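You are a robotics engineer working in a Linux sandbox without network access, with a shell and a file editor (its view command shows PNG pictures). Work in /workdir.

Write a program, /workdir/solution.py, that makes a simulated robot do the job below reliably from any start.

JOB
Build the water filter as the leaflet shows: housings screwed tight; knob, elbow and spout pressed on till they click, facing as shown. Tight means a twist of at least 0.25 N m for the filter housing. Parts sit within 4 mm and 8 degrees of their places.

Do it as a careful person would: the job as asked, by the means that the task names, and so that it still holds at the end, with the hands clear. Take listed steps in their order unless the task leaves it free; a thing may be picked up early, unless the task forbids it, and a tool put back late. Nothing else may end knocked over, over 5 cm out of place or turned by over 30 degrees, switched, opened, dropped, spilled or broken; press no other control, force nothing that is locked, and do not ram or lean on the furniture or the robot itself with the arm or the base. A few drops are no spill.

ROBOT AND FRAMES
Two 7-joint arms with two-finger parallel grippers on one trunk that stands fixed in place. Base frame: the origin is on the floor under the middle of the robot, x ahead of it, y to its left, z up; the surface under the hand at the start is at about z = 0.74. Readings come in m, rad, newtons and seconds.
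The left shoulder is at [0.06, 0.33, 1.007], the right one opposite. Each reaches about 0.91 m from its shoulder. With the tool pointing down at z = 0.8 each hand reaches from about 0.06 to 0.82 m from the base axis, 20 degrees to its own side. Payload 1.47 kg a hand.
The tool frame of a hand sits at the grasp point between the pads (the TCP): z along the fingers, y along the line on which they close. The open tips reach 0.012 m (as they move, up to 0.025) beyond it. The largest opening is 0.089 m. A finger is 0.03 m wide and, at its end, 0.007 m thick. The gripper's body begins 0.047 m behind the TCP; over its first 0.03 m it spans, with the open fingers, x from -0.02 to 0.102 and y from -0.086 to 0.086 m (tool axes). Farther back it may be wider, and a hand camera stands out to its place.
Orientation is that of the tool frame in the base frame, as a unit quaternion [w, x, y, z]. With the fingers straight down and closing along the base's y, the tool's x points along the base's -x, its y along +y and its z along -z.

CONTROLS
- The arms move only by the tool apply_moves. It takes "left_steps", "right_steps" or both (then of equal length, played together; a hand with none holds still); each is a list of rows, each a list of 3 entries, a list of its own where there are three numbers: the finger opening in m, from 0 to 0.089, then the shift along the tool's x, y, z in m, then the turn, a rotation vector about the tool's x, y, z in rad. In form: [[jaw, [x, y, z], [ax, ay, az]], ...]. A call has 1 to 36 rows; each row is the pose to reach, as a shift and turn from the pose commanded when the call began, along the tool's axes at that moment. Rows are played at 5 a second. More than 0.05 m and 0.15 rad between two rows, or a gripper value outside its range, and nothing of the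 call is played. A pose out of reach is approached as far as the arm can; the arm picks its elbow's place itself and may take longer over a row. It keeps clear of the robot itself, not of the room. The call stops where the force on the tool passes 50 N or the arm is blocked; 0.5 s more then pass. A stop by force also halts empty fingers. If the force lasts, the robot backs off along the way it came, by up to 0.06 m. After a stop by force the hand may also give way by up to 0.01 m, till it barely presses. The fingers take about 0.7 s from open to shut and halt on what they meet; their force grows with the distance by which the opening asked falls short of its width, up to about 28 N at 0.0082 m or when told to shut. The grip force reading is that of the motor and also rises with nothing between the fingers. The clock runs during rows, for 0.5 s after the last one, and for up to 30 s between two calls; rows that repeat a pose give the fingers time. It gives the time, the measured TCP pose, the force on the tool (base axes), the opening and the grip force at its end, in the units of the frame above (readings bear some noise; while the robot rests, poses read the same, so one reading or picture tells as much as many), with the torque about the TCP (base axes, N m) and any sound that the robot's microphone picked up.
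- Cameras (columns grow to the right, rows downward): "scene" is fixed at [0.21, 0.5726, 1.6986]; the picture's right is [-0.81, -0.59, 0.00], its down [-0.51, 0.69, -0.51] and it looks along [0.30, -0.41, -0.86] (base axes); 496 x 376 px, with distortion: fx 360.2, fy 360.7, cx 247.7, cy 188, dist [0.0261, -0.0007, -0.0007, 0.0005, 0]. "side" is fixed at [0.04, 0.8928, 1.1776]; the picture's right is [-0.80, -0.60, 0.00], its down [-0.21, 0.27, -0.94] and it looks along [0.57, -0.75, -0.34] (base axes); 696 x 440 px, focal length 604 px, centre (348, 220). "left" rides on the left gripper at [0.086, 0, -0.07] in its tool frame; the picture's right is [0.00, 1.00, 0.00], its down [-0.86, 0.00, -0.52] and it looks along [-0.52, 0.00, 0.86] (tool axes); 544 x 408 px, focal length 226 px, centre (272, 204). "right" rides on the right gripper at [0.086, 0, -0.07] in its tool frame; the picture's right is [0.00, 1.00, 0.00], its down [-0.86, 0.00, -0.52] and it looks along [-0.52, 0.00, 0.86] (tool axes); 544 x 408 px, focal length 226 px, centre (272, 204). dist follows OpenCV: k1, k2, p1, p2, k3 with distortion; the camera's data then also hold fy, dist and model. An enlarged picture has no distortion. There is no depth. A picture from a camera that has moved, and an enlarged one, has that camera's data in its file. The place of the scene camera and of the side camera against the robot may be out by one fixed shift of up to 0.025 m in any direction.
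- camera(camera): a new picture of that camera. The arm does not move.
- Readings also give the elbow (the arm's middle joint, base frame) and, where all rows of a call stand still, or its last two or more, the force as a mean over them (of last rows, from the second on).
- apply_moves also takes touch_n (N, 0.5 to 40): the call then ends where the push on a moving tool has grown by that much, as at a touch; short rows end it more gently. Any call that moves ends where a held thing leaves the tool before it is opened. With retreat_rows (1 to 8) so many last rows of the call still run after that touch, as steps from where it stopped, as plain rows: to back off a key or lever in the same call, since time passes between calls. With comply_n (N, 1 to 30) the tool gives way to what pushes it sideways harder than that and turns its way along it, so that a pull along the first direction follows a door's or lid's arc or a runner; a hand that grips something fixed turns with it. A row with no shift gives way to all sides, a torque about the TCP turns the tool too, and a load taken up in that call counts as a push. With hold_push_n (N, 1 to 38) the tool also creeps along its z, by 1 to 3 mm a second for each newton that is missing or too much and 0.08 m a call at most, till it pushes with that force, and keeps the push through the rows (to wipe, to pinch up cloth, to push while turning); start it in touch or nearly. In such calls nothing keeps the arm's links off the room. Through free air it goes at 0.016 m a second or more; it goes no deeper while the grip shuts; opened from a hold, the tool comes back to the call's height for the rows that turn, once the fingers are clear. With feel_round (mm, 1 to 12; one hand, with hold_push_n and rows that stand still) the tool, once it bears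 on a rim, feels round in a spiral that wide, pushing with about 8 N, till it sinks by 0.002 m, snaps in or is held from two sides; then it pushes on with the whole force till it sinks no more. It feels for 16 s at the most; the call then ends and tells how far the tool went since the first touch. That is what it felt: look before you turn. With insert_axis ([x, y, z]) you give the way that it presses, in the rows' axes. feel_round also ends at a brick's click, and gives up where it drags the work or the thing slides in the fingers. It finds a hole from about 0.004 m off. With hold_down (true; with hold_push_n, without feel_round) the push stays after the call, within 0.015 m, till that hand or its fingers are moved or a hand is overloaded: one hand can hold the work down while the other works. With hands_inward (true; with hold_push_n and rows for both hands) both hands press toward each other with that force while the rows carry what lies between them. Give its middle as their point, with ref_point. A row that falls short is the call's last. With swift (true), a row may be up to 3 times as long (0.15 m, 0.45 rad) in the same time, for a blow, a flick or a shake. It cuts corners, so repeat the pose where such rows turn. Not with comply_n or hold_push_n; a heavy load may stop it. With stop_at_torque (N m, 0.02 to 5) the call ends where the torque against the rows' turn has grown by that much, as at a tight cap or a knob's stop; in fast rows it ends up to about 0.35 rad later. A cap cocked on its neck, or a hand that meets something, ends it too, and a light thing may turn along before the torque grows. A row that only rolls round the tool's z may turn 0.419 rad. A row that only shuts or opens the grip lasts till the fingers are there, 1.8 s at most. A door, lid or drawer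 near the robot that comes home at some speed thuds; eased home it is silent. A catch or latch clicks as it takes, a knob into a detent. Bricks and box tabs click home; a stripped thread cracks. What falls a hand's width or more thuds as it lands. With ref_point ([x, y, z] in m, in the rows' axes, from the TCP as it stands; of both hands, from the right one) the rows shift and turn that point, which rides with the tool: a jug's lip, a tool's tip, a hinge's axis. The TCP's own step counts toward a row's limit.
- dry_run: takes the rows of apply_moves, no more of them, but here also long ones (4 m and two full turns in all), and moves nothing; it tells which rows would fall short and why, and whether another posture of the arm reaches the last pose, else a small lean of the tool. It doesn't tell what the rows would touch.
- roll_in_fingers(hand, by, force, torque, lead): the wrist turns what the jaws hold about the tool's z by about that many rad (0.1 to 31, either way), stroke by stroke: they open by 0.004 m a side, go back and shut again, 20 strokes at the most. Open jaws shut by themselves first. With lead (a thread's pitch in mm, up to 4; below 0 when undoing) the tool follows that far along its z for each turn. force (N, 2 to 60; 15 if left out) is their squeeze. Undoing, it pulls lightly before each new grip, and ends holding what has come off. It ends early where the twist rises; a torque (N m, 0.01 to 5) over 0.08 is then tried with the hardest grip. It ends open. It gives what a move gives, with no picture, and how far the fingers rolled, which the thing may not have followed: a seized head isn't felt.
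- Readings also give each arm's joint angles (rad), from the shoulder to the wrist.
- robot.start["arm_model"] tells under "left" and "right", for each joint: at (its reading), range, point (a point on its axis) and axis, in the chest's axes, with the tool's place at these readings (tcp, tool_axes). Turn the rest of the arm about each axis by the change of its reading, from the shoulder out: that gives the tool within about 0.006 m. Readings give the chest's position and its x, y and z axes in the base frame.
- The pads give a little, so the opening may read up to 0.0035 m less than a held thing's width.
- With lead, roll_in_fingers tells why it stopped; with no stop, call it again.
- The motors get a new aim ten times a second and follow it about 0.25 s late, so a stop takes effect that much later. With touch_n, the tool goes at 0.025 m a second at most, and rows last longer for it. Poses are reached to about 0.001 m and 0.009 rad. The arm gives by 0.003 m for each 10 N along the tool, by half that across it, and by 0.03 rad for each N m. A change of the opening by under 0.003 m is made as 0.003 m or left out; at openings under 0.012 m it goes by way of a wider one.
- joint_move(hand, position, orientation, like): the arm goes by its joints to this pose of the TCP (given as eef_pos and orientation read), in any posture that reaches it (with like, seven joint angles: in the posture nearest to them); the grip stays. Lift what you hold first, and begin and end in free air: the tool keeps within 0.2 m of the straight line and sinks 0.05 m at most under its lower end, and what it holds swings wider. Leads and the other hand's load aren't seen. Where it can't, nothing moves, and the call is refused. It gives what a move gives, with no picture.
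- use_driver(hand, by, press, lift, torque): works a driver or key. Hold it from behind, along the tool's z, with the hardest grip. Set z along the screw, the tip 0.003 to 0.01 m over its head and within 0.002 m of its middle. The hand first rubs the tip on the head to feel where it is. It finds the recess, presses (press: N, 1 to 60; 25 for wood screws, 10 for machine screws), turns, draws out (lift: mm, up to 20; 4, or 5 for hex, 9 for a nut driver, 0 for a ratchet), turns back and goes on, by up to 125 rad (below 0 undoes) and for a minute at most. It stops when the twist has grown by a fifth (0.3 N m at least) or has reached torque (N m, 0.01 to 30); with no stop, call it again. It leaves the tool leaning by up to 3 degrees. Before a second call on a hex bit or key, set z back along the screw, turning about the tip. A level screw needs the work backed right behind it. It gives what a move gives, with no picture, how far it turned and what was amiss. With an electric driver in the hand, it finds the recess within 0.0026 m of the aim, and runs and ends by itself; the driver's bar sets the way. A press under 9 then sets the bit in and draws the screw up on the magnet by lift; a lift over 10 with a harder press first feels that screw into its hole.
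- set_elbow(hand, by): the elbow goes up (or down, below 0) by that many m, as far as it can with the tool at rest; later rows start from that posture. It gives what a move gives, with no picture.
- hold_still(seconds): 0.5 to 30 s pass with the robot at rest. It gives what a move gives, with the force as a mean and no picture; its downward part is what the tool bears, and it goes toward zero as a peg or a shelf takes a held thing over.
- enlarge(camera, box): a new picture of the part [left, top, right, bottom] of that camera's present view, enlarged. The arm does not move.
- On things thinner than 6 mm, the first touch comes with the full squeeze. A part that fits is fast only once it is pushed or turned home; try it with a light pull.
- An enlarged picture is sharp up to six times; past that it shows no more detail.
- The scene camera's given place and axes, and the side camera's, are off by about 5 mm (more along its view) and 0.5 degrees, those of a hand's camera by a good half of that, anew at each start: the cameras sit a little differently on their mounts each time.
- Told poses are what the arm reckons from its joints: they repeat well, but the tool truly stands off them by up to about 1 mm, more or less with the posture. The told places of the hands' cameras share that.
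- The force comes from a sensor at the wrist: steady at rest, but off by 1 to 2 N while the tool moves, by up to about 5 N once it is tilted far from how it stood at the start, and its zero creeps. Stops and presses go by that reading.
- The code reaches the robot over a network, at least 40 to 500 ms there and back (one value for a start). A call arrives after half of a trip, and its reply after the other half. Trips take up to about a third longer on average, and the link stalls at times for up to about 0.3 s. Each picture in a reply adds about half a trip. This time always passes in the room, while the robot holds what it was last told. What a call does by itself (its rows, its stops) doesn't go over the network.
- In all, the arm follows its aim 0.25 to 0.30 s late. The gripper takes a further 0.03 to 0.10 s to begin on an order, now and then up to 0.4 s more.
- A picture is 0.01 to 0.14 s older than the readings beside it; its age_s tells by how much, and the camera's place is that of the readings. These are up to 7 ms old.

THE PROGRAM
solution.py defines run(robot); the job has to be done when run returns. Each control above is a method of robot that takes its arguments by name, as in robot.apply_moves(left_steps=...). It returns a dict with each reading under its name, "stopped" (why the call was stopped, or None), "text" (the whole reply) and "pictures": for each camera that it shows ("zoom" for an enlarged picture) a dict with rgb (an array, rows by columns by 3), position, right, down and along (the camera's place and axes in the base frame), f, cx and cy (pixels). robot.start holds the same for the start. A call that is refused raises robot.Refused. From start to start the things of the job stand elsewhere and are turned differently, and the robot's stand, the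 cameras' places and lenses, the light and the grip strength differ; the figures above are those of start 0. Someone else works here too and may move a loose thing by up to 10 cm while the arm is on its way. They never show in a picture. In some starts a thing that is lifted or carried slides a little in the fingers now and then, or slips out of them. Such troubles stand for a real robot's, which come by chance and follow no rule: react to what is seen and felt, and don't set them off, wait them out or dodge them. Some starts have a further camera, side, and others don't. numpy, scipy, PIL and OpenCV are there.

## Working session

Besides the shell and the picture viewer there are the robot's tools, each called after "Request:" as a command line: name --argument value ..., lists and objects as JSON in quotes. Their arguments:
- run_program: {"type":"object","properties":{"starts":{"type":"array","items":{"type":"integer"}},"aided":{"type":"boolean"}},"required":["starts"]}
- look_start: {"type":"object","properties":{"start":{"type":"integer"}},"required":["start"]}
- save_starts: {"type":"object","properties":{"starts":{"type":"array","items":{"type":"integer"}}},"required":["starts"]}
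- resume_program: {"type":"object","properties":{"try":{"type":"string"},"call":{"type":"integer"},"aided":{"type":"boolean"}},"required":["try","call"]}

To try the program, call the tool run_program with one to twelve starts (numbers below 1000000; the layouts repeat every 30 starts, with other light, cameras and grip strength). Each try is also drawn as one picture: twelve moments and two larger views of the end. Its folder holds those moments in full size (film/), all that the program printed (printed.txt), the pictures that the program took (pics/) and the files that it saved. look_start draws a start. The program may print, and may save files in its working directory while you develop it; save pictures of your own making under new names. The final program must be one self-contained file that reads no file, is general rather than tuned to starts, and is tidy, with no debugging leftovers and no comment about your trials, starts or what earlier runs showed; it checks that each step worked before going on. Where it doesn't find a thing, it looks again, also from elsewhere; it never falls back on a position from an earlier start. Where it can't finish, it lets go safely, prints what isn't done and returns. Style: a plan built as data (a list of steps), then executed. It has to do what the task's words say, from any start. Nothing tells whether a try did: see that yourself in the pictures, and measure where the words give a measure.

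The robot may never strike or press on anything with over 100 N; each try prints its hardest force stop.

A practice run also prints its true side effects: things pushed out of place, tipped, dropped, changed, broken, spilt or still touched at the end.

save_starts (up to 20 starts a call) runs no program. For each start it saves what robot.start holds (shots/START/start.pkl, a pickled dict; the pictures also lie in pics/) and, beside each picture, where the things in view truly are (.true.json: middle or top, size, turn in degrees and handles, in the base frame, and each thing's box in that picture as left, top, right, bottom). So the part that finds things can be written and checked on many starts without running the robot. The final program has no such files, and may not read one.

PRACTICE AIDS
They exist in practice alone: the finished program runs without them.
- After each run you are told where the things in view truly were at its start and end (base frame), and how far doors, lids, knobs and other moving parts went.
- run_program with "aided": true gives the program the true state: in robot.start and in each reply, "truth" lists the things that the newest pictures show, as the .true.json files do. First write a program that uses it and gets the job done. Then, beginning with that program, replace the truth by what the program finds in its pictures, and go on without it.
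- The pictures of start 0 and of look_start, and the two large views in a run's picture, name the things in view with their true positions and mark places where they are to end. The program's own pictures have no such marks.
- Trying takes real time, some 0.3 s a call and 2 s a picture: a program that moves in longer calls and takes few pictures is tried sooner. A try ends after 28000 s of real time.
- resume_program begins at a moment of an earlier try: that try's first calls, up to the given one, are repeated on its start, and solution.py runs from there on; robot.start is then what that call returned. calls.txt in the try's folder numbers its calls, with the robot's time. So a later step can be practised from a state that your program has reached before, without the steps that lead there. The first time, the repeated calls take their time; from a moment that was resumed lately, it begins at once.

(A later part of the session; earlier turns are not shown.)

```bash
cd /workdir; cat src/40_* src/45_*; cat exp/dbg.py
```

```text
# ---------------------------------------------------------------- seeing

EDGE_FLOOR, EDGE_FULL = 0.008, 0.04
Marks = namedtuple("Marks", "view scale points pixels normals")


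def ramp(value, zero, one):
    return np.clip((value - zero) / (one - zero), 0, 1)


def tones(rgb):
    """Redness, blueness and lightness, as logarithms."""
    red, green, blue = np.moveaxis(np.log(cv2.GaussianBlur(rgb, (0, 0), 0.8) + 0.02), -1, 0)
    return np.stack([red - green, blue - green, green], axis=-1)


def colour_layers(tone):
    """How well each pixel fits the parts' colours, from its tone against the table's wood."""
    red, blue, light = np.moveaxis(tone, -1, 0)
    cool = blue - red
    plain = ramp(cool, 0.95, 0.75) * ramp(red + blue, -0.45, -0.25)
    grey = ramp(cool, 0.17, 0.35) * plain
    slope = np.hypot(*np.gradient(light))
    layers = {"grey": grey,
              "busy": ramp(cv2.GaussianBlur(slope, (0, 0), 1.5), 0.03, 0.09),
              "white": grey * ramp(light, -0.3, 0.1),
              "glass": grey * ramp(light, -0.7, -0.4) * ramp(light, 0.55, 0.25),
              "dark": np.maximum(grey * ramp(light, 0.15, -0.2), ramp(light, -0.9, -1.2) * plain),
              "pale": ramp(cool, 0.06, 0.2) * plain * ramp(light, -0.8, -0.3),
              "red": ramp(red, 0.12, 0.35),
              "green": ramp(red + blue, -0.4, -0.7) * ramp(red, -0.3, -0.5),
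              "blue": ramp(cool, 0.75, 1.05) * ramp(blue, 0.35, 0.5),
              "wood": ramp(np.hypot(red, blue), 0.22, 0.12) * ramp(light, -1.2, -0.9)}
    layers["other"] = 1 - layers["wood"]
    layers["ground"] = np.maximum(layers["wood"], grey * ramp(light, 0.0, 0.3))
    return {name: (255 * layer).astype(np.uint8) for name, layer in layers.items()}


class View:
    """One picture of a hand's camera, with the place that it was taken from."""

    def __init__(self, hand, picture):
        self.hand, self.opening = hand, hand.opening
        axes = np.stack([picture[name] for name in ("right", "down", "along")], axis=1)
        self.told = pose(picture["position"], Rotation.from_matrix(axes).as_matrix())
        self.focal = picture["f"]
        self.principal = np.array([picture["cx"], picture["cy"]]) - 0.5
        self.rgb = np.asarray(picture["rgb"], np.float32) / 255
        self.size = np.array(self.rgb.shape[1::-1])
        self.smooth = cv2.GaussianBlur(np.sqrt(self.rgb), (0, 0), 0.8)
        self.made = {}

    @property
    def camera(self):
        return self.hand.offset @ self.told @ self.hand.lens_error

    @property
    def tool(self):
        return self.hand.offset @ self.told @ inverse(CAMERA_MOUNT)

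    def project(self, points, camera=None):
        local = carry(inverse(self.camera if camera is None else camera), points)
        return self.focal * local[..., :2] / np.maximum(local[..., 2:], 1e-3) + self.principal

    def pixels_per_metre(self, point):
        return self.focal / max(carry(inverse(self.camera), point)[2], 0.03)

    def inside(self, pixels, margin=1):
        return ((pixels >= margin) & (pixels <= self.size - 1 - margin)).all(-1)

    def lookup(self, layer, pixels):
        cells = np.clip(np.rint(pixels), 0, self.size - 1).astype(int)
        return layer[cells[..., 1], cells[..., 0]]

    def own_solids(self):
        return [(self.tool, solid) for solid in finger_solids(self.opening) + HAND_BODY[:1]]

    def past(self, screens, margin):
        """Where the picture is not covered by (pose, solid) pairs, with a margin in pixels."""
        mask = np.ones(self.rgb.shape[:2], np.uint8)
        for T, solid in screens:
            points = carry(T @ solid.pose, solid.surface(0.01))
            points = points[carry(inverse(self.camera), points)[:, 2] > 0.01]
            if len(points):
                cv2.fillConvexPoly(mask, cv2.convexHull(self.project(points).astype(np.int32)), 0)
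        mask[[0, -1]] = mask[:, [0, -1]] = 0
        return cv2.erode(mask, np.ones((2 * margin + 1,) * 2, np.uint8)).astype(bool)

    def open_sight(self):
        if self.made.get("lens") is not self.hand.lens_error:
            self.made.update(lens=self.hand.lens_error, open=self.past(self.own_solids(), 3))
        return self.made["open"]

    def edge_layers(self):
        """Edge strength from 0 to 255, for eight directions of the edge's normal."""
        if "edges" not in self.made:
            gx, gy = (cv2.Sobel(self.smooth, -1, *order, scale=1 / 8) for order in ((1, 0), (0, 1)))
            layers = []
            for c, s, _ in around(np.arange(8) * np.pi / 8):
                across = np.linalg.norm(c * gx + s * gy, axis=2)
                along = np.linalg.norm(c * gy - s * gx, axis=2)
                ridge = across - along - 0.5 * cv2.GaussianBlur(across, (0, 0), 2.5)
                layers.append(np.sqrt(np.clip((ridge - 0.002) / 0.025, 0, 1)) * 255)
            self.made["edges"] = np.stack(layers).astype(np.uint8)
        return self.made["edges"]

    def colour(self, name):
        if "colours" not in self.made:
            self.made["colours"] = colour_layers(tones(self.rgb) - self.hand.wood)
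        return self.made["colours"][name]

    def marks(self, T, points, tangents):
        """Model edge points that lie in the picture, with their pixels and normals."""
        pixels = self.project(carry(T, points))
        way = unit(self.project(carry(T, points + 1e-4 * tangents)) - pixels)
        keep = self.inside(pixels, 2)
        scale = self.pixels_per_metre(carry(T, points[keep].mean(0))) if keep.any() else 0.0
        return Marks(self, scale, points[keep], pixels[keep], way[keep, ::-1] * (1, -1))

    def shows(self, points, screens=()):
        """Which of the points lie in the picture, hidden neither by the hand nor by the screens."""
        pixels = self.project(points)
        seen = self.inside(pixels, 2)
        if np.linalg.norm(points - self.tool[:3, 3], axis=1).min() < 0.06:
            screens = self.own_solids() + list(screens)
        else:
            seen &= self.lookup(self.open_sight(), pixels)
        return seen & ~hidden(points, self.camera[:3, 3], screens, 0.0) if seen.any() else seen

    def may_show(self, kind, T):
        middle = carry(T, kind.centre)
        return self.inside(self.project(middle), -kind.reach * self.pixels_per_metre(middle))

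    def visible_edges(self, T, kind, screens=()):
        eye = self.camera[:3, 3]
        gap = max(2 * MM, 5 / self.pixels_per_metre(carry(T, kind.centre)))
        points, tangents = [], []
        for solid in kind.solids:
            p, t = solid.outline(carry(inverse(T @ solid.pose), eye), gap)
            points.append(carry(solid.pose, p))
            tangents.append(t @ solid.pose[:3, :3].T)
        points, tangents = np.vstack(points), np.vstack(tangents)
        keep = self.shows(carry(T, points), screens)
        keep &= ~hidden(carry(T, points), eye, [(T, s) for s in kind.solids], -0.7 * MM)
        return self.marks(T, points[keep], tangents[keep])

    def trace(self, marks, reach):
        """Search along each mark's normal; gives the edge's offset in pixels and a weight."""
        steps = np.arange(-np.ceil(reach) - 1.5, np.ceil(reach) + 1.6, 0.5)
        line = marks.pixels[:, None] + steps[:, None] * marks.normals[:, None]
        aside = marks.normals[:, None, ::-1] * (1.3, -1.3)
        profile = sum(cv2.remap(self.smooth, (line + k * aside).astype(np.float32), None, cv2.INTER_LINEAR,
                                borderMode=cv2.BORDER_REPLICATE) for k in (-1, 0, 1)) / 3
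        slope = np.linalg.norm(profile[:, 2:] - profile[:, :-2], axis=2)
        before, here, after = slope[:, :-2], slope[:, 1:-1], slope[:, 2:]
        merit = (np.minimum(here, EDGE_FULL) + 0.1 * here) * np.exp(-(steps[2:-2] / reach) ** 2)
        merit *= (here >= before) & (here >= after)
        best = (np.arange(len(merit)), merit.argmax(1))
        bend = np.minimum(before[best] - 2 * here[best] + after[best], -1e-9)
        offset = steps[2:-2][best[1]] + 0.5 * np.clip(0.5 * (before[best] - after[best]) / bend, -1, 1)
        return offset, np.clip((here[best] - EDGE_FLOOR) / EDGE_FULL, 0, 1) * (merit[best] > 0)


def settle(start, spread, reaches, gather, pixels_of):
    """Move parameters till model edges lie on picture edges.

    spread holds each parameter's prior deviation (0 keeps it fixed); gather(x) gives the
    marks, and pixels_of(x, i, marks) the pixels of the i-th of them. Each reach (in mm) is
    one round of search. Returns the parameters and the share of marks that met an edge.
    """
    x, free = np.array(start, float), np.flatnonzero(spread)
    prior = np.diag(1 / np.asarray(spread, float)[free] ** 2)
    support = 0.0
    for reach in reaches:
        rows = []
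        for i, marks in enumerate(gather(x)):
            if len(marks.points) == 0:
                continue
            span = float(np.clip(reach * MM * marks.scale, 2, 30))
            offset, weight = marks.view.trace(marks, span)
            slopes = [((pixels_of(x + 1e-5 * np.eye(len(x))[k], i, marks) - marks.pixels)
                       * marks.normals).sum(1) / 1e-5 for k in free]
            close = max(0.9, 0.35 * MM * marks.scale)
            rows.append(np.column_stack([offset, weight, np.full(len(offset), span),
                                         np.full(len(offset), close)] + slopes))
        if not rows:
            return x, 0.0
        table = np.vstack(rows)
        (offset, weight, span, close), J = table[:, :4].T, table[:, 4:]
        step = np.zeros(len(free))
        for width in (0.6, 0.4, 0.3, 0.25):
            w = weight / (1 + ((offset - J @ step) / (width * span)) ** 2) ** 2 / close ** 2
            step = np.linalg.solve(J.T @ (J * w[:, None]) + prior, J.T @ (w * offset) - prior @ x[free])
        x[free] += step
        support = float(np.mean(np.minimum(3 * weight, 1) * (np.abs(offset - J @ step) < close)))
    return x, support


def moved(T, kind, six, pivot=None):
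    """T shifted and turned in a pivot's frame; without one, about the part's middle in the base's axes."""
    pivot = pose(carry(T, kind.centre)) if pivot is None else pivot
    return pivot @ nudge(six) @ inverse(pivot) @ T


def fit(kind, T, views, spread, reaches=(2, 1.2, 0.7), screens=(), pivot=None, begin=None):
    """Refine a pose; spread is in mm and degrees. Returns the pose and its edge support."""
    def gather(x):
        return [v.visible_edges(moved(T, kind, x, pivot), kind, screens) for v in views]

    def pixels_of(x, _, marks):
        return marks.view.project(carry(moved(T, kind, x, pivot), marks.points))

    spread = np.array(spread, float) * np.repeat([MM, DEG], 3)
    x, support = settle(np.zeros(6) if begin is None else begin, spread, reaches, gather, pixels_of)
    return moved(T, kind, x, pivot), support


def sweep(kind, T, views, spans, screens=(), pivot=None):
    """Try a grid of small moves (spans in mm and degrees); gives the best, and how it meets edges."""
    marks = [m for m in (v.visible_edges(T, kind, screens) for v in views) if len(m.points)]
    if not marks:
        return np.zeros(6), 0.0
    pixel = 1 / max(m.scale for m in marks)
    spans = np.array(spans, float) * np.repeat([MM, DEG], 3)
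    steps = np.repeat([pixel, pixel / kind.reach], 3) * 1.2
    while np.prod(2 * np.ceil(spans / steps) + 1) > 4000:
        steps *= 1.15
    grid = np.array(list(product(*(np.linspace(-s, s, 2 * int(np.ceil(s / d)) + 1) for s, d in zip(spans, steps)))))
    total = np.zeros(len(grid))
    for m in marks:
        some = slice(None, None, len(m.points) // 120 + 1)
        points, pixels, normals = m.points[some], m.pixels[some], m.normals[some]
        slopes = np.stack([m.view.project(carry(moved(T, kind, 1e-5 * e, pivot), points)) - pixels
                           for e in np.eye(6)]) / 1e-5
        cells = np.clip(np.rint(pixels + np.tensordot(grid, slopes, 1)), 0, m.view.size - 1).astype(int)
        bins = np.rint(np.arctan2(normals[:, 1], normals[:, 0]) * 8 / np.pi).astype(int) % 8
        slack = int(steps[0] * m.scale / 2.5)
        layers = m.view.edge_layers()
        if slack:
            layers = np.stack([cv2.dilate(layer, np.ones((2 * slack + 1,) * 2, np.uint8)) for layer in layers])
        total += layers[bins, cells[..., 1], cells[..., 0]].mean(1) * len(m.points)
    return grid[total.argmax()], total.max() / 255 / sum(len(m.points) for m in marks)


def locate(kind, T, views, spans, screens=(), pivot=None):
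    """Find a part within the spans (mm and degrees) of a guessed pose."""
    begin = sweep(kind, T, views, spans, screens, pivot)[0]
    return fit(kind, T, views, spans, screens=screens, pivot=pivot, begin=begin)


# ---------------------------------------------------------------- finding

CELL = 0.004
WORK_AREA = ((0.2, -0.72), (1.0, 0.72))
Find = namedtuple("Find", "score kind pose")


def wood_tone(views):
    samples = np.vstack([tones(v.rgb)[v.open_sight()][::17] for v in views])
    return np.median(samples[samples[:, 0] - samples[:, 1] > 0.25], axis=0)


def halo(kind, T):
    """Points round a part, on the top that it rests on."""
    foot = (*carry(T, kind.centre)[:2], carry(T, kind.cloud)[:, 2].min() + MM)
    return around(np.arange(12) * np.pi / 6) * (kind.reach + 0.012) + foot


class ColourMap:
    """The colours that a set of views shows on level grids over the table."""

    def __init__(self, views, screens):
        self.sights = [(v, (v.open_sight() & v.past(screens, 2)).astype(np.float32)) for v in views]
        self.corner = np.array(WORK_AREA[0])
        self.shape = tuple(np.ceil((WORK_AREA[1] - self.corner) / CELL).astype(int))
        self.levels = {}

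    def warp(self, view, layer, z):
        grid = np.array([[0, CELL, self.corner[0]], [CELL, 0, self.corner[1]], [0, 0, z], [0, 0, 1]])
        lens = np.array([[view.focal, 0, view.principal[0]], [0, view.focal, view.principal[1]], [0, 0, 1]])
        return cv2.warpPerspective(layer, lens @ (inverse(view.camera) @ grid)[:3], self.shape[::-1],
                                   flags=cv2.INTER_LINEAR | cv2.WARP_INVERSE_MAP).astype(np.float32)

    def level(self, colour, z):
        """The mean fit to a colour at a height, over the views that show the place."""
        key = colour, round(z / 0.006)
        if key not in self.levels:
            total, weight = 0.0, 0.3
            for view, sight in self.sights:
                seen = self.warp(view, sight, key[1] * 0.006)
                total = total + seen * self.warp(view, view.colour(colour), key[1] * 0.006) / 255
                weight = weight + seen
            self.levels[key] = total / weight
        return self.levels[key]

    def share(self, colour, points):
        """For each cell, how well the points fit a colour if their origin is moved there."""
        total = np.zeros(self.shape, np.float32)
        for x, y, z in points:
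            move = np.array([[1, 0, -round(y / CELL)], [0, 1, -round(x / CELL)]], np.float32)
            total += cv2.warpAffine(self.level(colour, z), move, self.shape[::-1], flags=cv2.INTER_NEAREST)
        return total / len(points)

    def match(self, kind, T):
        shares = [self.share(colour, carry(T, points)) for colour, points in kind.colours]
        if kind.reach < 0.1:
            ground = self.share("ground", halo(kind, T))
            return (np.mean(shares, axis=0) + np.min(shares, axis=0)) / 2 * np.sqrt(ground)
        return np.mean(shares, axis=0)

    def places(self, kind, rests, yaws):
        """The likeliest places by colour alone, best first, each with the poses worth trying there."""
        groups = [[turn(Z, yaw) @ rest for yaw in ([0] if kind.round and abs(rest[2, 2]) > 0.99 else yaws)]
                  for rest in rests]
        matches = [np.stack([self.match(kind, T) for T in group]) for group in groups]
        best = cv2.GaussianBlur(np.concatenate(matches).max(0), (0, 0), 0.8)
        cells = np.argwhere((best == maximum_filter(best, 5)) & (best > 0.2))
        for i, j in sorted(cells, key=lambda cell: -best[cell[0], cell[1]]):
            poses = []
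            for group, match in zip(groups, matches):
                near = match[:, max(i - 2, 0):i + 3, max(j - 2, 0):j + 3]
                by_yaw = near.max((1, 2))
                peaks = np.flatnonzero(by_yaw >= maximum_filter(by_yaw, 3, mode="wrap"))
                for k in sorted(peaks, key=lambda k: -by_yaw[k])[:3]:
                    cell = np.array(np.unravel_index(near[k].argmax(), near[k].shape)) + np.maximum((i - 2, j - 2), 0)
                    if by_yaw[k] > 0.75 * best[i, j]:
                        poses.append(shift(*(self.corner + CELL * cell)) @ group[k])
            yield poses


def colour_share(colour, points, views, screens):
    values = np.concatenate([v.lookup(v.colour(colour), v.project(points)[v.shows(points, screens)])
                             for v in views] + [[]])
    return values.sum() / 255 / (len(values) + 0.2 * len(points))


def colour_fit(kind, T, views, screens=()):
    """How well the pictures show the part's colours where T puts it."""
    return float(np.mean([colour_share(colour, carry(T, points), views, screens) for colour, points in kind.colours]))


def examine(kind, poses, views, screens=()):
    """Fit the best of some rough poses to the pictures, and score it by edges and colour."""
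    views = [v for v in views if v.may_show(kind, poses[0])]
    tries = []
    for T in poses:
        spans = (8, 8, 0, 0, 0, 0 if kind.round and abs(T[2, 2]) > 0.99 else 10)
        begin, edges = sweep(kind, T, views, spans, screens)
        colour = colour_fit(kind, moved(T, kind, begin), views, screens)
        tries.append((edges * np.sqrt(colour) * (1.1 if T[2, 2] > 0.99 else 1), T, spans, begin))
    _, T, spans, begin = max(tries, key=lambda one: one[0])
    return judged(kind, *fit(kind, T, views, spans, screens=screens, begin=begin), views, screens)


def examine_leaning(kind, T, views, screens=()):
    """Fit a part near a rough pose, where it may lean on something."""
    views, pivot = [v for v in views if v.may_show(kind, T)], raised(T @ pose(kind.centre), 0.005)
    spans = (8, 8, 8, 20, 20, 0 if kind.round else 20)
    begin = sweep(kind, raised(T, 0.005), views, spans, screens, pivot)[0]
    T, support = fit(kind, raised(T, 0.005), views, spans, (4, 3, 2, 1.2, 0.7), screens, pivot, begin)
    return judged(kind, T, 0.85 * support, views, screens)


def judged(kind, T, support, views, screens):
    """Score a fitted pose by its edges, its colours and the bare ground round it."""
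    alone = 1.0
    if kind.reach < 0.1:
        ground = colour_share("ground", halo(kind, T), views, [*screens, *Thing(kind, T).placed_solids()])
        alone = ramp(ground, -0.3, 0.5)
    return Find(support * np.sqrt(colour_fit(kind, T, views, screens)) * alone, kind, T)


def pad_outline(opening):
    """Points and tangents along the edges of the two pads, in the tool's frame."""
    tip, points, tangents = tip_reach(opening) - 0.8 * MM, [], []
    for y in (-opening / 2, opening / 2):
        for start, way, length in (((-14.7 * MM, y, tip - 3 * MM), -Z, 20),
                                   ((-12 * MM, y, tip), X, 24),
                                   ((14.7 * MM, y + np.sign(y) * 1.5 * MM, tip), np.sign(y) * Y, 4)):
            points.append(np.array(start) + np.arange(length)[:, None] * MM * way)
            tangents.append(np.tile(way, (length, 1)))
    return np.vstack(points), np.vstack(tangents)


def calibrate(hand, base, base_views, pad_view):
    """Find how the camera truly sits on the hand, from pictures of the base and of the pads.

    The unknowns are the camera's offset (6), the base's offset (6) and the pads' gap (1).
    """
    spread = np.array([3, 3, 6, 0, 0, 0, 5, 5, 1, 0, 0, 0, 0.01]) * MM
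    spread[[3, 4, 5, 9, 10, 11, 12]] = 0.5 * DEG, 0.5 * DEG, 0.5 * DEG, 0.1 * DEG, 0.1 * DEG, 2 * DEG, 0.01
    hand.lens_error = np.eye(4)
    corners = np.array([(*at, DECK + 8) for at in NECKS + [INLET, OUTLET]]) * MM
    sighted = [v.project(carry(locate(BASE, base, [v], (12, 12, 6, 0, 0, 1.5))[0], corners)) for v in base_views]

    def placed(x, i):
        if i < len(base_views):
            return moved(base, BASE, x[6:12])
        return pad_view.tool @ np.diag([1, 1 + x[12], 1, 1])

    def pixels(x, i, view, points):
        return view.project(carry(placed(x, i), points), view.told @ nudge(x[:6]))

    def gather(x):
        hand.lens_error = nudge(x[:6])
        marks = [v.visible_edges(placed(x, 0), BASE) for v in base_views]
        return marks + [pad_view.marks(placed(x, len(marks)), *pad_outline(pad_view.opening))]

    def misfit(x):
        return np.concatenate([(pixels(x, i, v, corners) - sighted[i]).ravel()
                               for i, v in enumerate(base_views)] + [x / spread])

    rough = least_squares(misfit, np.zeros(13), x_scale=spread, loss="soft_l1").x
    x, support = settle(rough, spread, (2, 1.5, 1, 0.7, 0.6), gather, lambda x, i, m: pixels(x, i, m.view, m.points))
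    hand.lens_error = nudge(x[:6])
    return placed(x, 0), support


# ---- development hooks
import pickle, time, glob, os, traceback
np.set_printoptions(precision=4, suppress=True, linewidth=250)
_views = []; _log = open('log.txt', 'w'); _state = dict(calls=0, t=0, truth=None, known={})
def log(*a): print('[%d %.0fs]' % (_state['calls'], _state['t']), *a, file=_log, flush=True)
_print = print
def print(*a, **k):
    if 'file' not in k: log('PRINT', *a)
    _print(*a, **k)
def mm(v): return (np.asarray(v)*1000).round(1)
_oldpic = Hand.picture
def _pic(self, box):
    v = _oldpic(self, box)
    _views.append(None); v.number = len(_views)
    w = _state.get('worker')
    pickle.dump(dict(side=self.side, opening=v.opening, lens=self.lens_error, offset=self.offset, wood=self.wood, truth=_state['truth'], call=_state['calls'],
        held=self.held and self.held.kind.name, hold=self.hold, things=w and [(t.kind.name, t.pose, t.built_in) for t in w.scene.things],
        pic=dict(rgb=(v.rgb*255).round().astype('u1'), position=v.told[:3,3], right=v.told[:3,0], down=v.told[:3,1], along=v.told[:3,2], f=v.focal, cx=v.principal[0]+.5, cy=v.principal[1]+.5)), open('v%03d.pkl' % v.number, 'wb'))
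    return v
Hand.picture = _pic
_oldread = Hand.read
def _read(self, reply):
    r = _oldread(self, reply)
    if reply is not self.robot.start:
        _state['calls'] += 1; _state['text'] = reply['text']
        _state['t'] = reply.get('time', _state['t'])
        if reply.get('truth'): _state['truth'] = reply['truth']
        if self.side + '_eef_pos' in reply:
            extra = [l for l in reply['text'].split('\n')[1:] if any(k in l for k in ('reach', 'sound', 'heard', 'click', 'felt', 'feel', 'rolled', 'thud', 'since'))]
            st = str(reply['stopped'] or '').replace('the force on the tool changed by as much as was asked', 'TOUCH')[:90]
            log('  .', self.side[0], self.pose[:3,3], 'w%.1f' % (self.opening*1000), 'F', self.force.round(1), 'J3 %.1f J7 %.1f' % (self.joints[2], self.joints[6]), st, *[e[:170] for e in extra])
    return r
Hand.read = _read
def _wrap(cls, name, show):
    old = getattr(cls, name)
    def new(self, *a, **k):
        return show(old, self, *a, **k)
    setattr(cls, name, new)
_oldlocate = locate
def locate(kind, T, views, spans, screens=(), pivot=None):
    R, s = _oldlocate(kind, T, views, spans, screens, pivot)
    if len(views) <= 2 and _state.get('surveyed'):
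        log('locate v%d' % views[0].number, kind.name, 'HELD' if pivot is not None else '', 'sup %.2f col %.2f' % (s, colour_fit(kind, R, views, screens)), 'moved', mm(carry(R, kind.centre)-carry(T, kind.centre)), (T[:3,:3]@rotation_vector(T, R)/DEG).round(1), _truth(kind, R))
    return R, s
def _truth(kind, T):
    c = carry(T, kind.centre); ts = [t for t in _state['truth'] or [] if t['name'] == kind.name]
    if not ts: return ''
    t = min(ts, key=lambda t: np.linalg.norm(t['centre']-c)); return 'TRUTH-est %s tilt %s yaw %s' % (mm(t['centre']-c), t['tilt'], t['yaw'])
def _held(old, self, hand, view):
    b = hand.hold; s = old(self, hand, view); c = hand.held.kind.centre
    log('held v%d' % view.number, hand.held.kind.name, s, 'moved', mm(carry(hand.hold, c)-carry(b, c)), (b[:3,:3]@rotation_vector(b, hand.hold)/DEG).round(1), _truth(hand.held.kind, hand.held.pose)); return s
_wrap(Worker, 'sight_held', _held)
def _cal(old, self, hand, base):
    s = old(self, hand, base); L = hand.lens_error
    log('calibrated', hand.side, s[:3,3], mm(L[:3,3]), mm(rotation_vector(np.eye(4), L))); return s
_wrap(Worker, 'calibrate', _cal)
def _survey(old, self):
    r = old(self); _state['surveyed'] = True; log('SCENE', [(t.kind.name[:8], t.middle.round(3).tolist()) for t in self.scene.things]); return r
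_wrap(Worker, 'survey', _survey)
def _lower(old, self, hand, T, depth):
    r = old(self, hand, T, depth); log('LOWERED', hand.held.kind.name, bool(r), mm(hand.pose[:3,3]-T[:3,3])); return r
_wrap(Worker, 'lower', _lower)
def describe(m):
    if not m: return 'none'
    h=m.hold; P=m.thing.pose@h; G=m.target.pose@h
    f=lambda T:'yaw%d lean%d'%(heading(-T[:3,0])/DEG,angle_between(T[:3,2],-Z)/DEG)
    return '%s %s c%.1f g%.1f w%.0f p%d [%s>%s] to %s'%(m.thing.kind.name,m.hand.side[0],m.cost,m.grip.cost,m.grip.width*1000,m.grip.pitch,f(P),f(G),m.target.pose[:3,3].round(3))
def _take(old, self, move):
    log('TAKE', move.thing.middle.round(3), describe(move)); return old(self, move)
_wrap(Worker, 'take', _take)
def _init(old, self, robot):
    _state['worker'] = self; _print(os.getcwd()); old(self, robot)
_wrap(Worker, '__init__', _init)
def _claim(old, self, wanted, finds):
    r = old(self, wanted, finds)
    log('claim', ' | '.join('%s %.2f %s z%.1f' % (f.kind.name[:9], f.score, carry(f.pose, f.kind.centre).round(3), f.pose[2,2]) for f in sorted(finds, key=lambda f: -f.score) if f.score > 0.25), 'LEFT', [t.kind.name for t in r]); return r
_wrap(Scene, 'claim', _claim)

def _play(old, self, poses, **k):
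    r = old(self, poses, **k)
    if poses and not r and 'hold_push_n' not in k and distance(self.pose, poses[-1]) > 0.004 and np.linalg.norm(self.force) < 6: log('SHORT', mm(poses[-1][:3,3]-self.pose[:3,3]), np.round(self.joints,2))
    return r
_wrap(Hand, 'play', _play)

def attempt(words, action, *arguments):
    try:
        r = action(*arguments) or True
        log('DONE', words); return r
    except Exception as trouble:
        if not isinstance(trouble, Trouble): log('EXC', traceback.format_exc()[-900:])
        print(f"{words[:24]}: {str(trouble)[:70]}")
_oldring = ring_on_neck
def ring_on_neck(worker, hand, ring, seat):
    _oldring(worker, hand, ring, seat); log('RING v%d' % len(_views), 'tilt %.0f' % (angle_between(ring.pose[:3,2], Z)/DEG), mm(ring.middle-seat[:3,3]), _truth(RING, ring.pose))
def _sight(old, self, thing, views, span):
    r = old(self, thing, views, span)
    if not thing.kind.round: log('SIGHT', thing.kind.name, r, thing.pose[:3,3], 'yaw %.1f' % (heading(thing.pose[:3,0])/DEG))
    return r
_wrap(Worker, 'sight', _sight)
def _doubt(old, self, views):
    r = old(self, views); log('doubtful v%d' % views[-1].number, [(t.kind.name, t.middle.round(3).tolist()) for t in r]); return r
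_wrap(Scene, 'doubtful', _doubt)
def _miss(old, self, stops):
    r = old(self, stops)
    if r is not None: log('DRYMISS', self.side, r, stops[r][:3,3], stops[r][:3,2])
    return r
_wrap(Hand, 'first_miss', _miss)
```

```bash
cd /workdir; ls runs | tail -30; cat tools/why.py; cat tools/ctx.sh
```

```text
015_start8
016_start0
016_start1
016_start2
016_start4
016_start5
016_start7
017_start0
017_start1
017_start2
017_start3
017_start4
017_start5
017_start6
017_start7
017_start8
017_start9
018_start0
019_start10
019_start11
019_start12
019_start13
019_start14
019_start15
019_start16
019_start17
019_start18
019_start19
019_start30
019_start34
exec(open('/workdir/tools/lib.py').read())
import re
def last_scene(run,n,k=None):
    hands={s:Hand(FakeRobot(n),s) for s in ('left','right')}
    f=sorted(glob.glob(f'/workdir/runs/{run}_start{n}/v*.pkl'))[-1 if k is None else k-1]
    v=load_view(f,hands); S=restore(v,hands)
    print(run,n,'other:',[(t[1][:2,3].round(3).tolist()) for t in v.saved['things'] if t[0] not in KINDS])
    return S,list(hands.values()),v
def plan(S,H,words,thing=None):
    step=[s for s in PLAN if s.words.startswith(words)][0]; mate=S.every(step.mate)[0]; seat=mate.pose@step.seat
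    target=Target(raised(seat,step.short*MM),step.kind.round,mate,step.short*MM,step.depth*MM,step.fix is screw_on)
    for t in [thing] if thing else [t for t in S.every(step.kind) if not t.built_in]:
        t0=time.time(); r=find_route(H,t,target,S)
        print(' ',t.kind.name,t.middle.round(3),'axis',t.pose[:3,2].round(2),'%.1fs'%(time.time()-t0),[describe(m) for m in r])
def picks(S,H,t,top=6):
    room=Room(S); out=[]
    for h in H:
        for g in GRIPS[t.kind]:
            for yaw in g.yaws:
                T=t.pose@turn(Z,yaw*DEG)@g.hold; lean=angle_between(T[:3,2],-Z); sl=abs(T[2,1])
                if lean>72*DEG or sl>0.55: continue
                s=float(h.strain(T)); out.append((s,h,g,yaw,T,lean,sl))
    ok=[o for o in out if np.isfinite(o[0])]; print('  poses',len(out),'reachable',len(ok))
    import collections; why=collections.Counter(); good=[]
    for s,h,g,yaw,T,lean,sl in ok:
        c=room.crowding(T,g.opening,(t,None))
        if np.isfinite(c): good.append('%s w%.0f p%d lean%d sl%.2f s%.1f c%.1f'%(h.side[0],g.width*1000,g.pitch,lean/DEG,sl,s,c))
        else:
            gaps=room.hand_gaps(T,g.opening); k=min(gaps,key=gaps.get); why[(k.kind.name if k else 'table') if gaps[k]<.5*MM else 'way']+=1
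    print('  blocked',dict(why),'good',len(good),good[::max(1,len(good)//top)])
#!/bin/bash
# ctx.sh run start pattern before [after] [nth]
f=/workdir/runs/$1_start$2/log.txt; n=$(grep -n -- "$3" $f | sed -n "${6:-1}p" | cut -d: -f1)
sed -n "$((n-$4)),$((n+${5:-0}))p" $f | tr -s ' ' | sed 's/; the commanded pose.*//; s/stopped in row/row/; s/ hand out of reach, approached as far as the arm can//' | cut -c1-${W:-170}
```

```bash
cd /workdir; grep -n "PRINT\|DONE\|TAKE\|DRYMISS\|SHORT\|LOWERED\|SIGHT" runs/019_start11/log.txt | sed -n '/knob/,$p' | cut -c1-200 | head -70
```

```text
496:[439 1074s] TAKE [ 0.606 -0.288  0.75 ] tap knob r c1.0 g0.0 w28 p-10 [yaw75 lean9>yaw-44 lean9] to [0.519 0.05  0.778]
516:[457 1114s] LOWERED tap knob True [-3.9  1.2 -0.7]
529:[469 1126s] DONE knob pressed onto the valve
532:[471 1133s] TAKE [ 0.539 -0.101  0.748] inlet elbow r c8.6 g0.0 w40 p-60 [yaw-53 lean29>yaw9 lean59] to [0.519 0.235 0.775]
536:[474 1139s] SIGHT inlet elbow True [ 0.5145 -0.0833  0.7495] yaw -148.8
552:[488 1172s] LOWERED inlet elbow True [-6.7 -0.5 -2.3]
578:[513 1208s] SHORT [ 3.1 14.1 -2.6] [ 0.79  1.26  0.5   0.36 -0.47  1.56 -2.16]
580:[514 1209s] SHORT [  3.3  13.  -17.2] [ 0.79  1.26  0.5   0.38 -0.47  1.54 -2.16]
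582:[515 1210s] SHORT [  3.6  11.3 -14.2] [ 0.79  1.25  0.45  0.42 -0.42  1.52 -2.16]
584:[516 1211s] SHORT [  3.2  10.8 -11.4] [ 0.79  1.26  0.44  0.4  -0.42  1.52 -2.17]
585:[516 1211s] PRINT elbow pressed into the i: the right hand cannot reach its place
587:[517 1216s] TAKE [0.52  0.245 0.795] inlet elbow l c0.8 g0.0 w40 p10 [yaw170 lean9>yaw170 lean9] to [0.519 0.235 0.775]
591:[520 1221s] SIGHT inlet elbow True [0.5197 0.2359 0.774 ] yaw 5.1
608:[535 1251s] LOWERED inlet elbow True [ 1.1  1.4 -1.2]
653:[579 1294s] PRINT elbow pressed into the i: the inlet elbow did not click
659:[585 1300s] TAKE [0.517 0.245 0.795] inlet elbow l c0.8 g0.0 w40 p10 [yaw172 lean9>yaw170 lean9] to [0.519 0.235 0.775]
663:[588 1309s] SIGHT inlet elbow True [0.5229 0.2352 0.774 ] yaw -1.9
674:[597 1322s] PRINT elbow pressed into the i: the inlet elbow has turned in the fingers
681:[603 1347s] LOWERED inlet elbow True [-0.6  3.   8.1]
684:[605 1350s] SHORT [2.7 2.6 5.2] [-0.08 -0.07  0.27  2.39  0.01  0.65  0.04]
704:[632 1394s] SHORT [-0.3 -2.5 -3.1] [-0.58  0.03 -0.13  1.79  0.42  1.4  -2.  ]
721:[651 1441s] PRINT elbow pressed into the i: the inlet elbow was not found
740:[676 1492s] SHORT [-0.3 -0.9 -4.6] [-0.52  0.58  0.13  1.03  0.3   1.56 -1.79]
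758:[697 1534s] PRINT elbow pressed into the i: the inlet elbow was not found
777:[722 1579s] SHORT [-1.  -1.1 -4.4] [-0.62  0.59  0.29  1.04  0.21  1.54 -1.75]
779:[724 1581s] SHORT [-0.8 -0.8 -4.2] [-0.89  0.03  0.18  1.79  0.41  1.4  -2.01]
796:[743 1624s] PRINT elbow pressed into the i: the inlet elbow was not found
834:[791 1723s] PRINT elbow pressed into the i: the inlet elbow was not found
835:[791 1723s] DONE letting go
836:[791 1723s] DONE hands clear
838:[792 1731s] DONE hands clear
839:[792 1731s] PRINT Not done from this step on: elbow pressed into the inlet.
```

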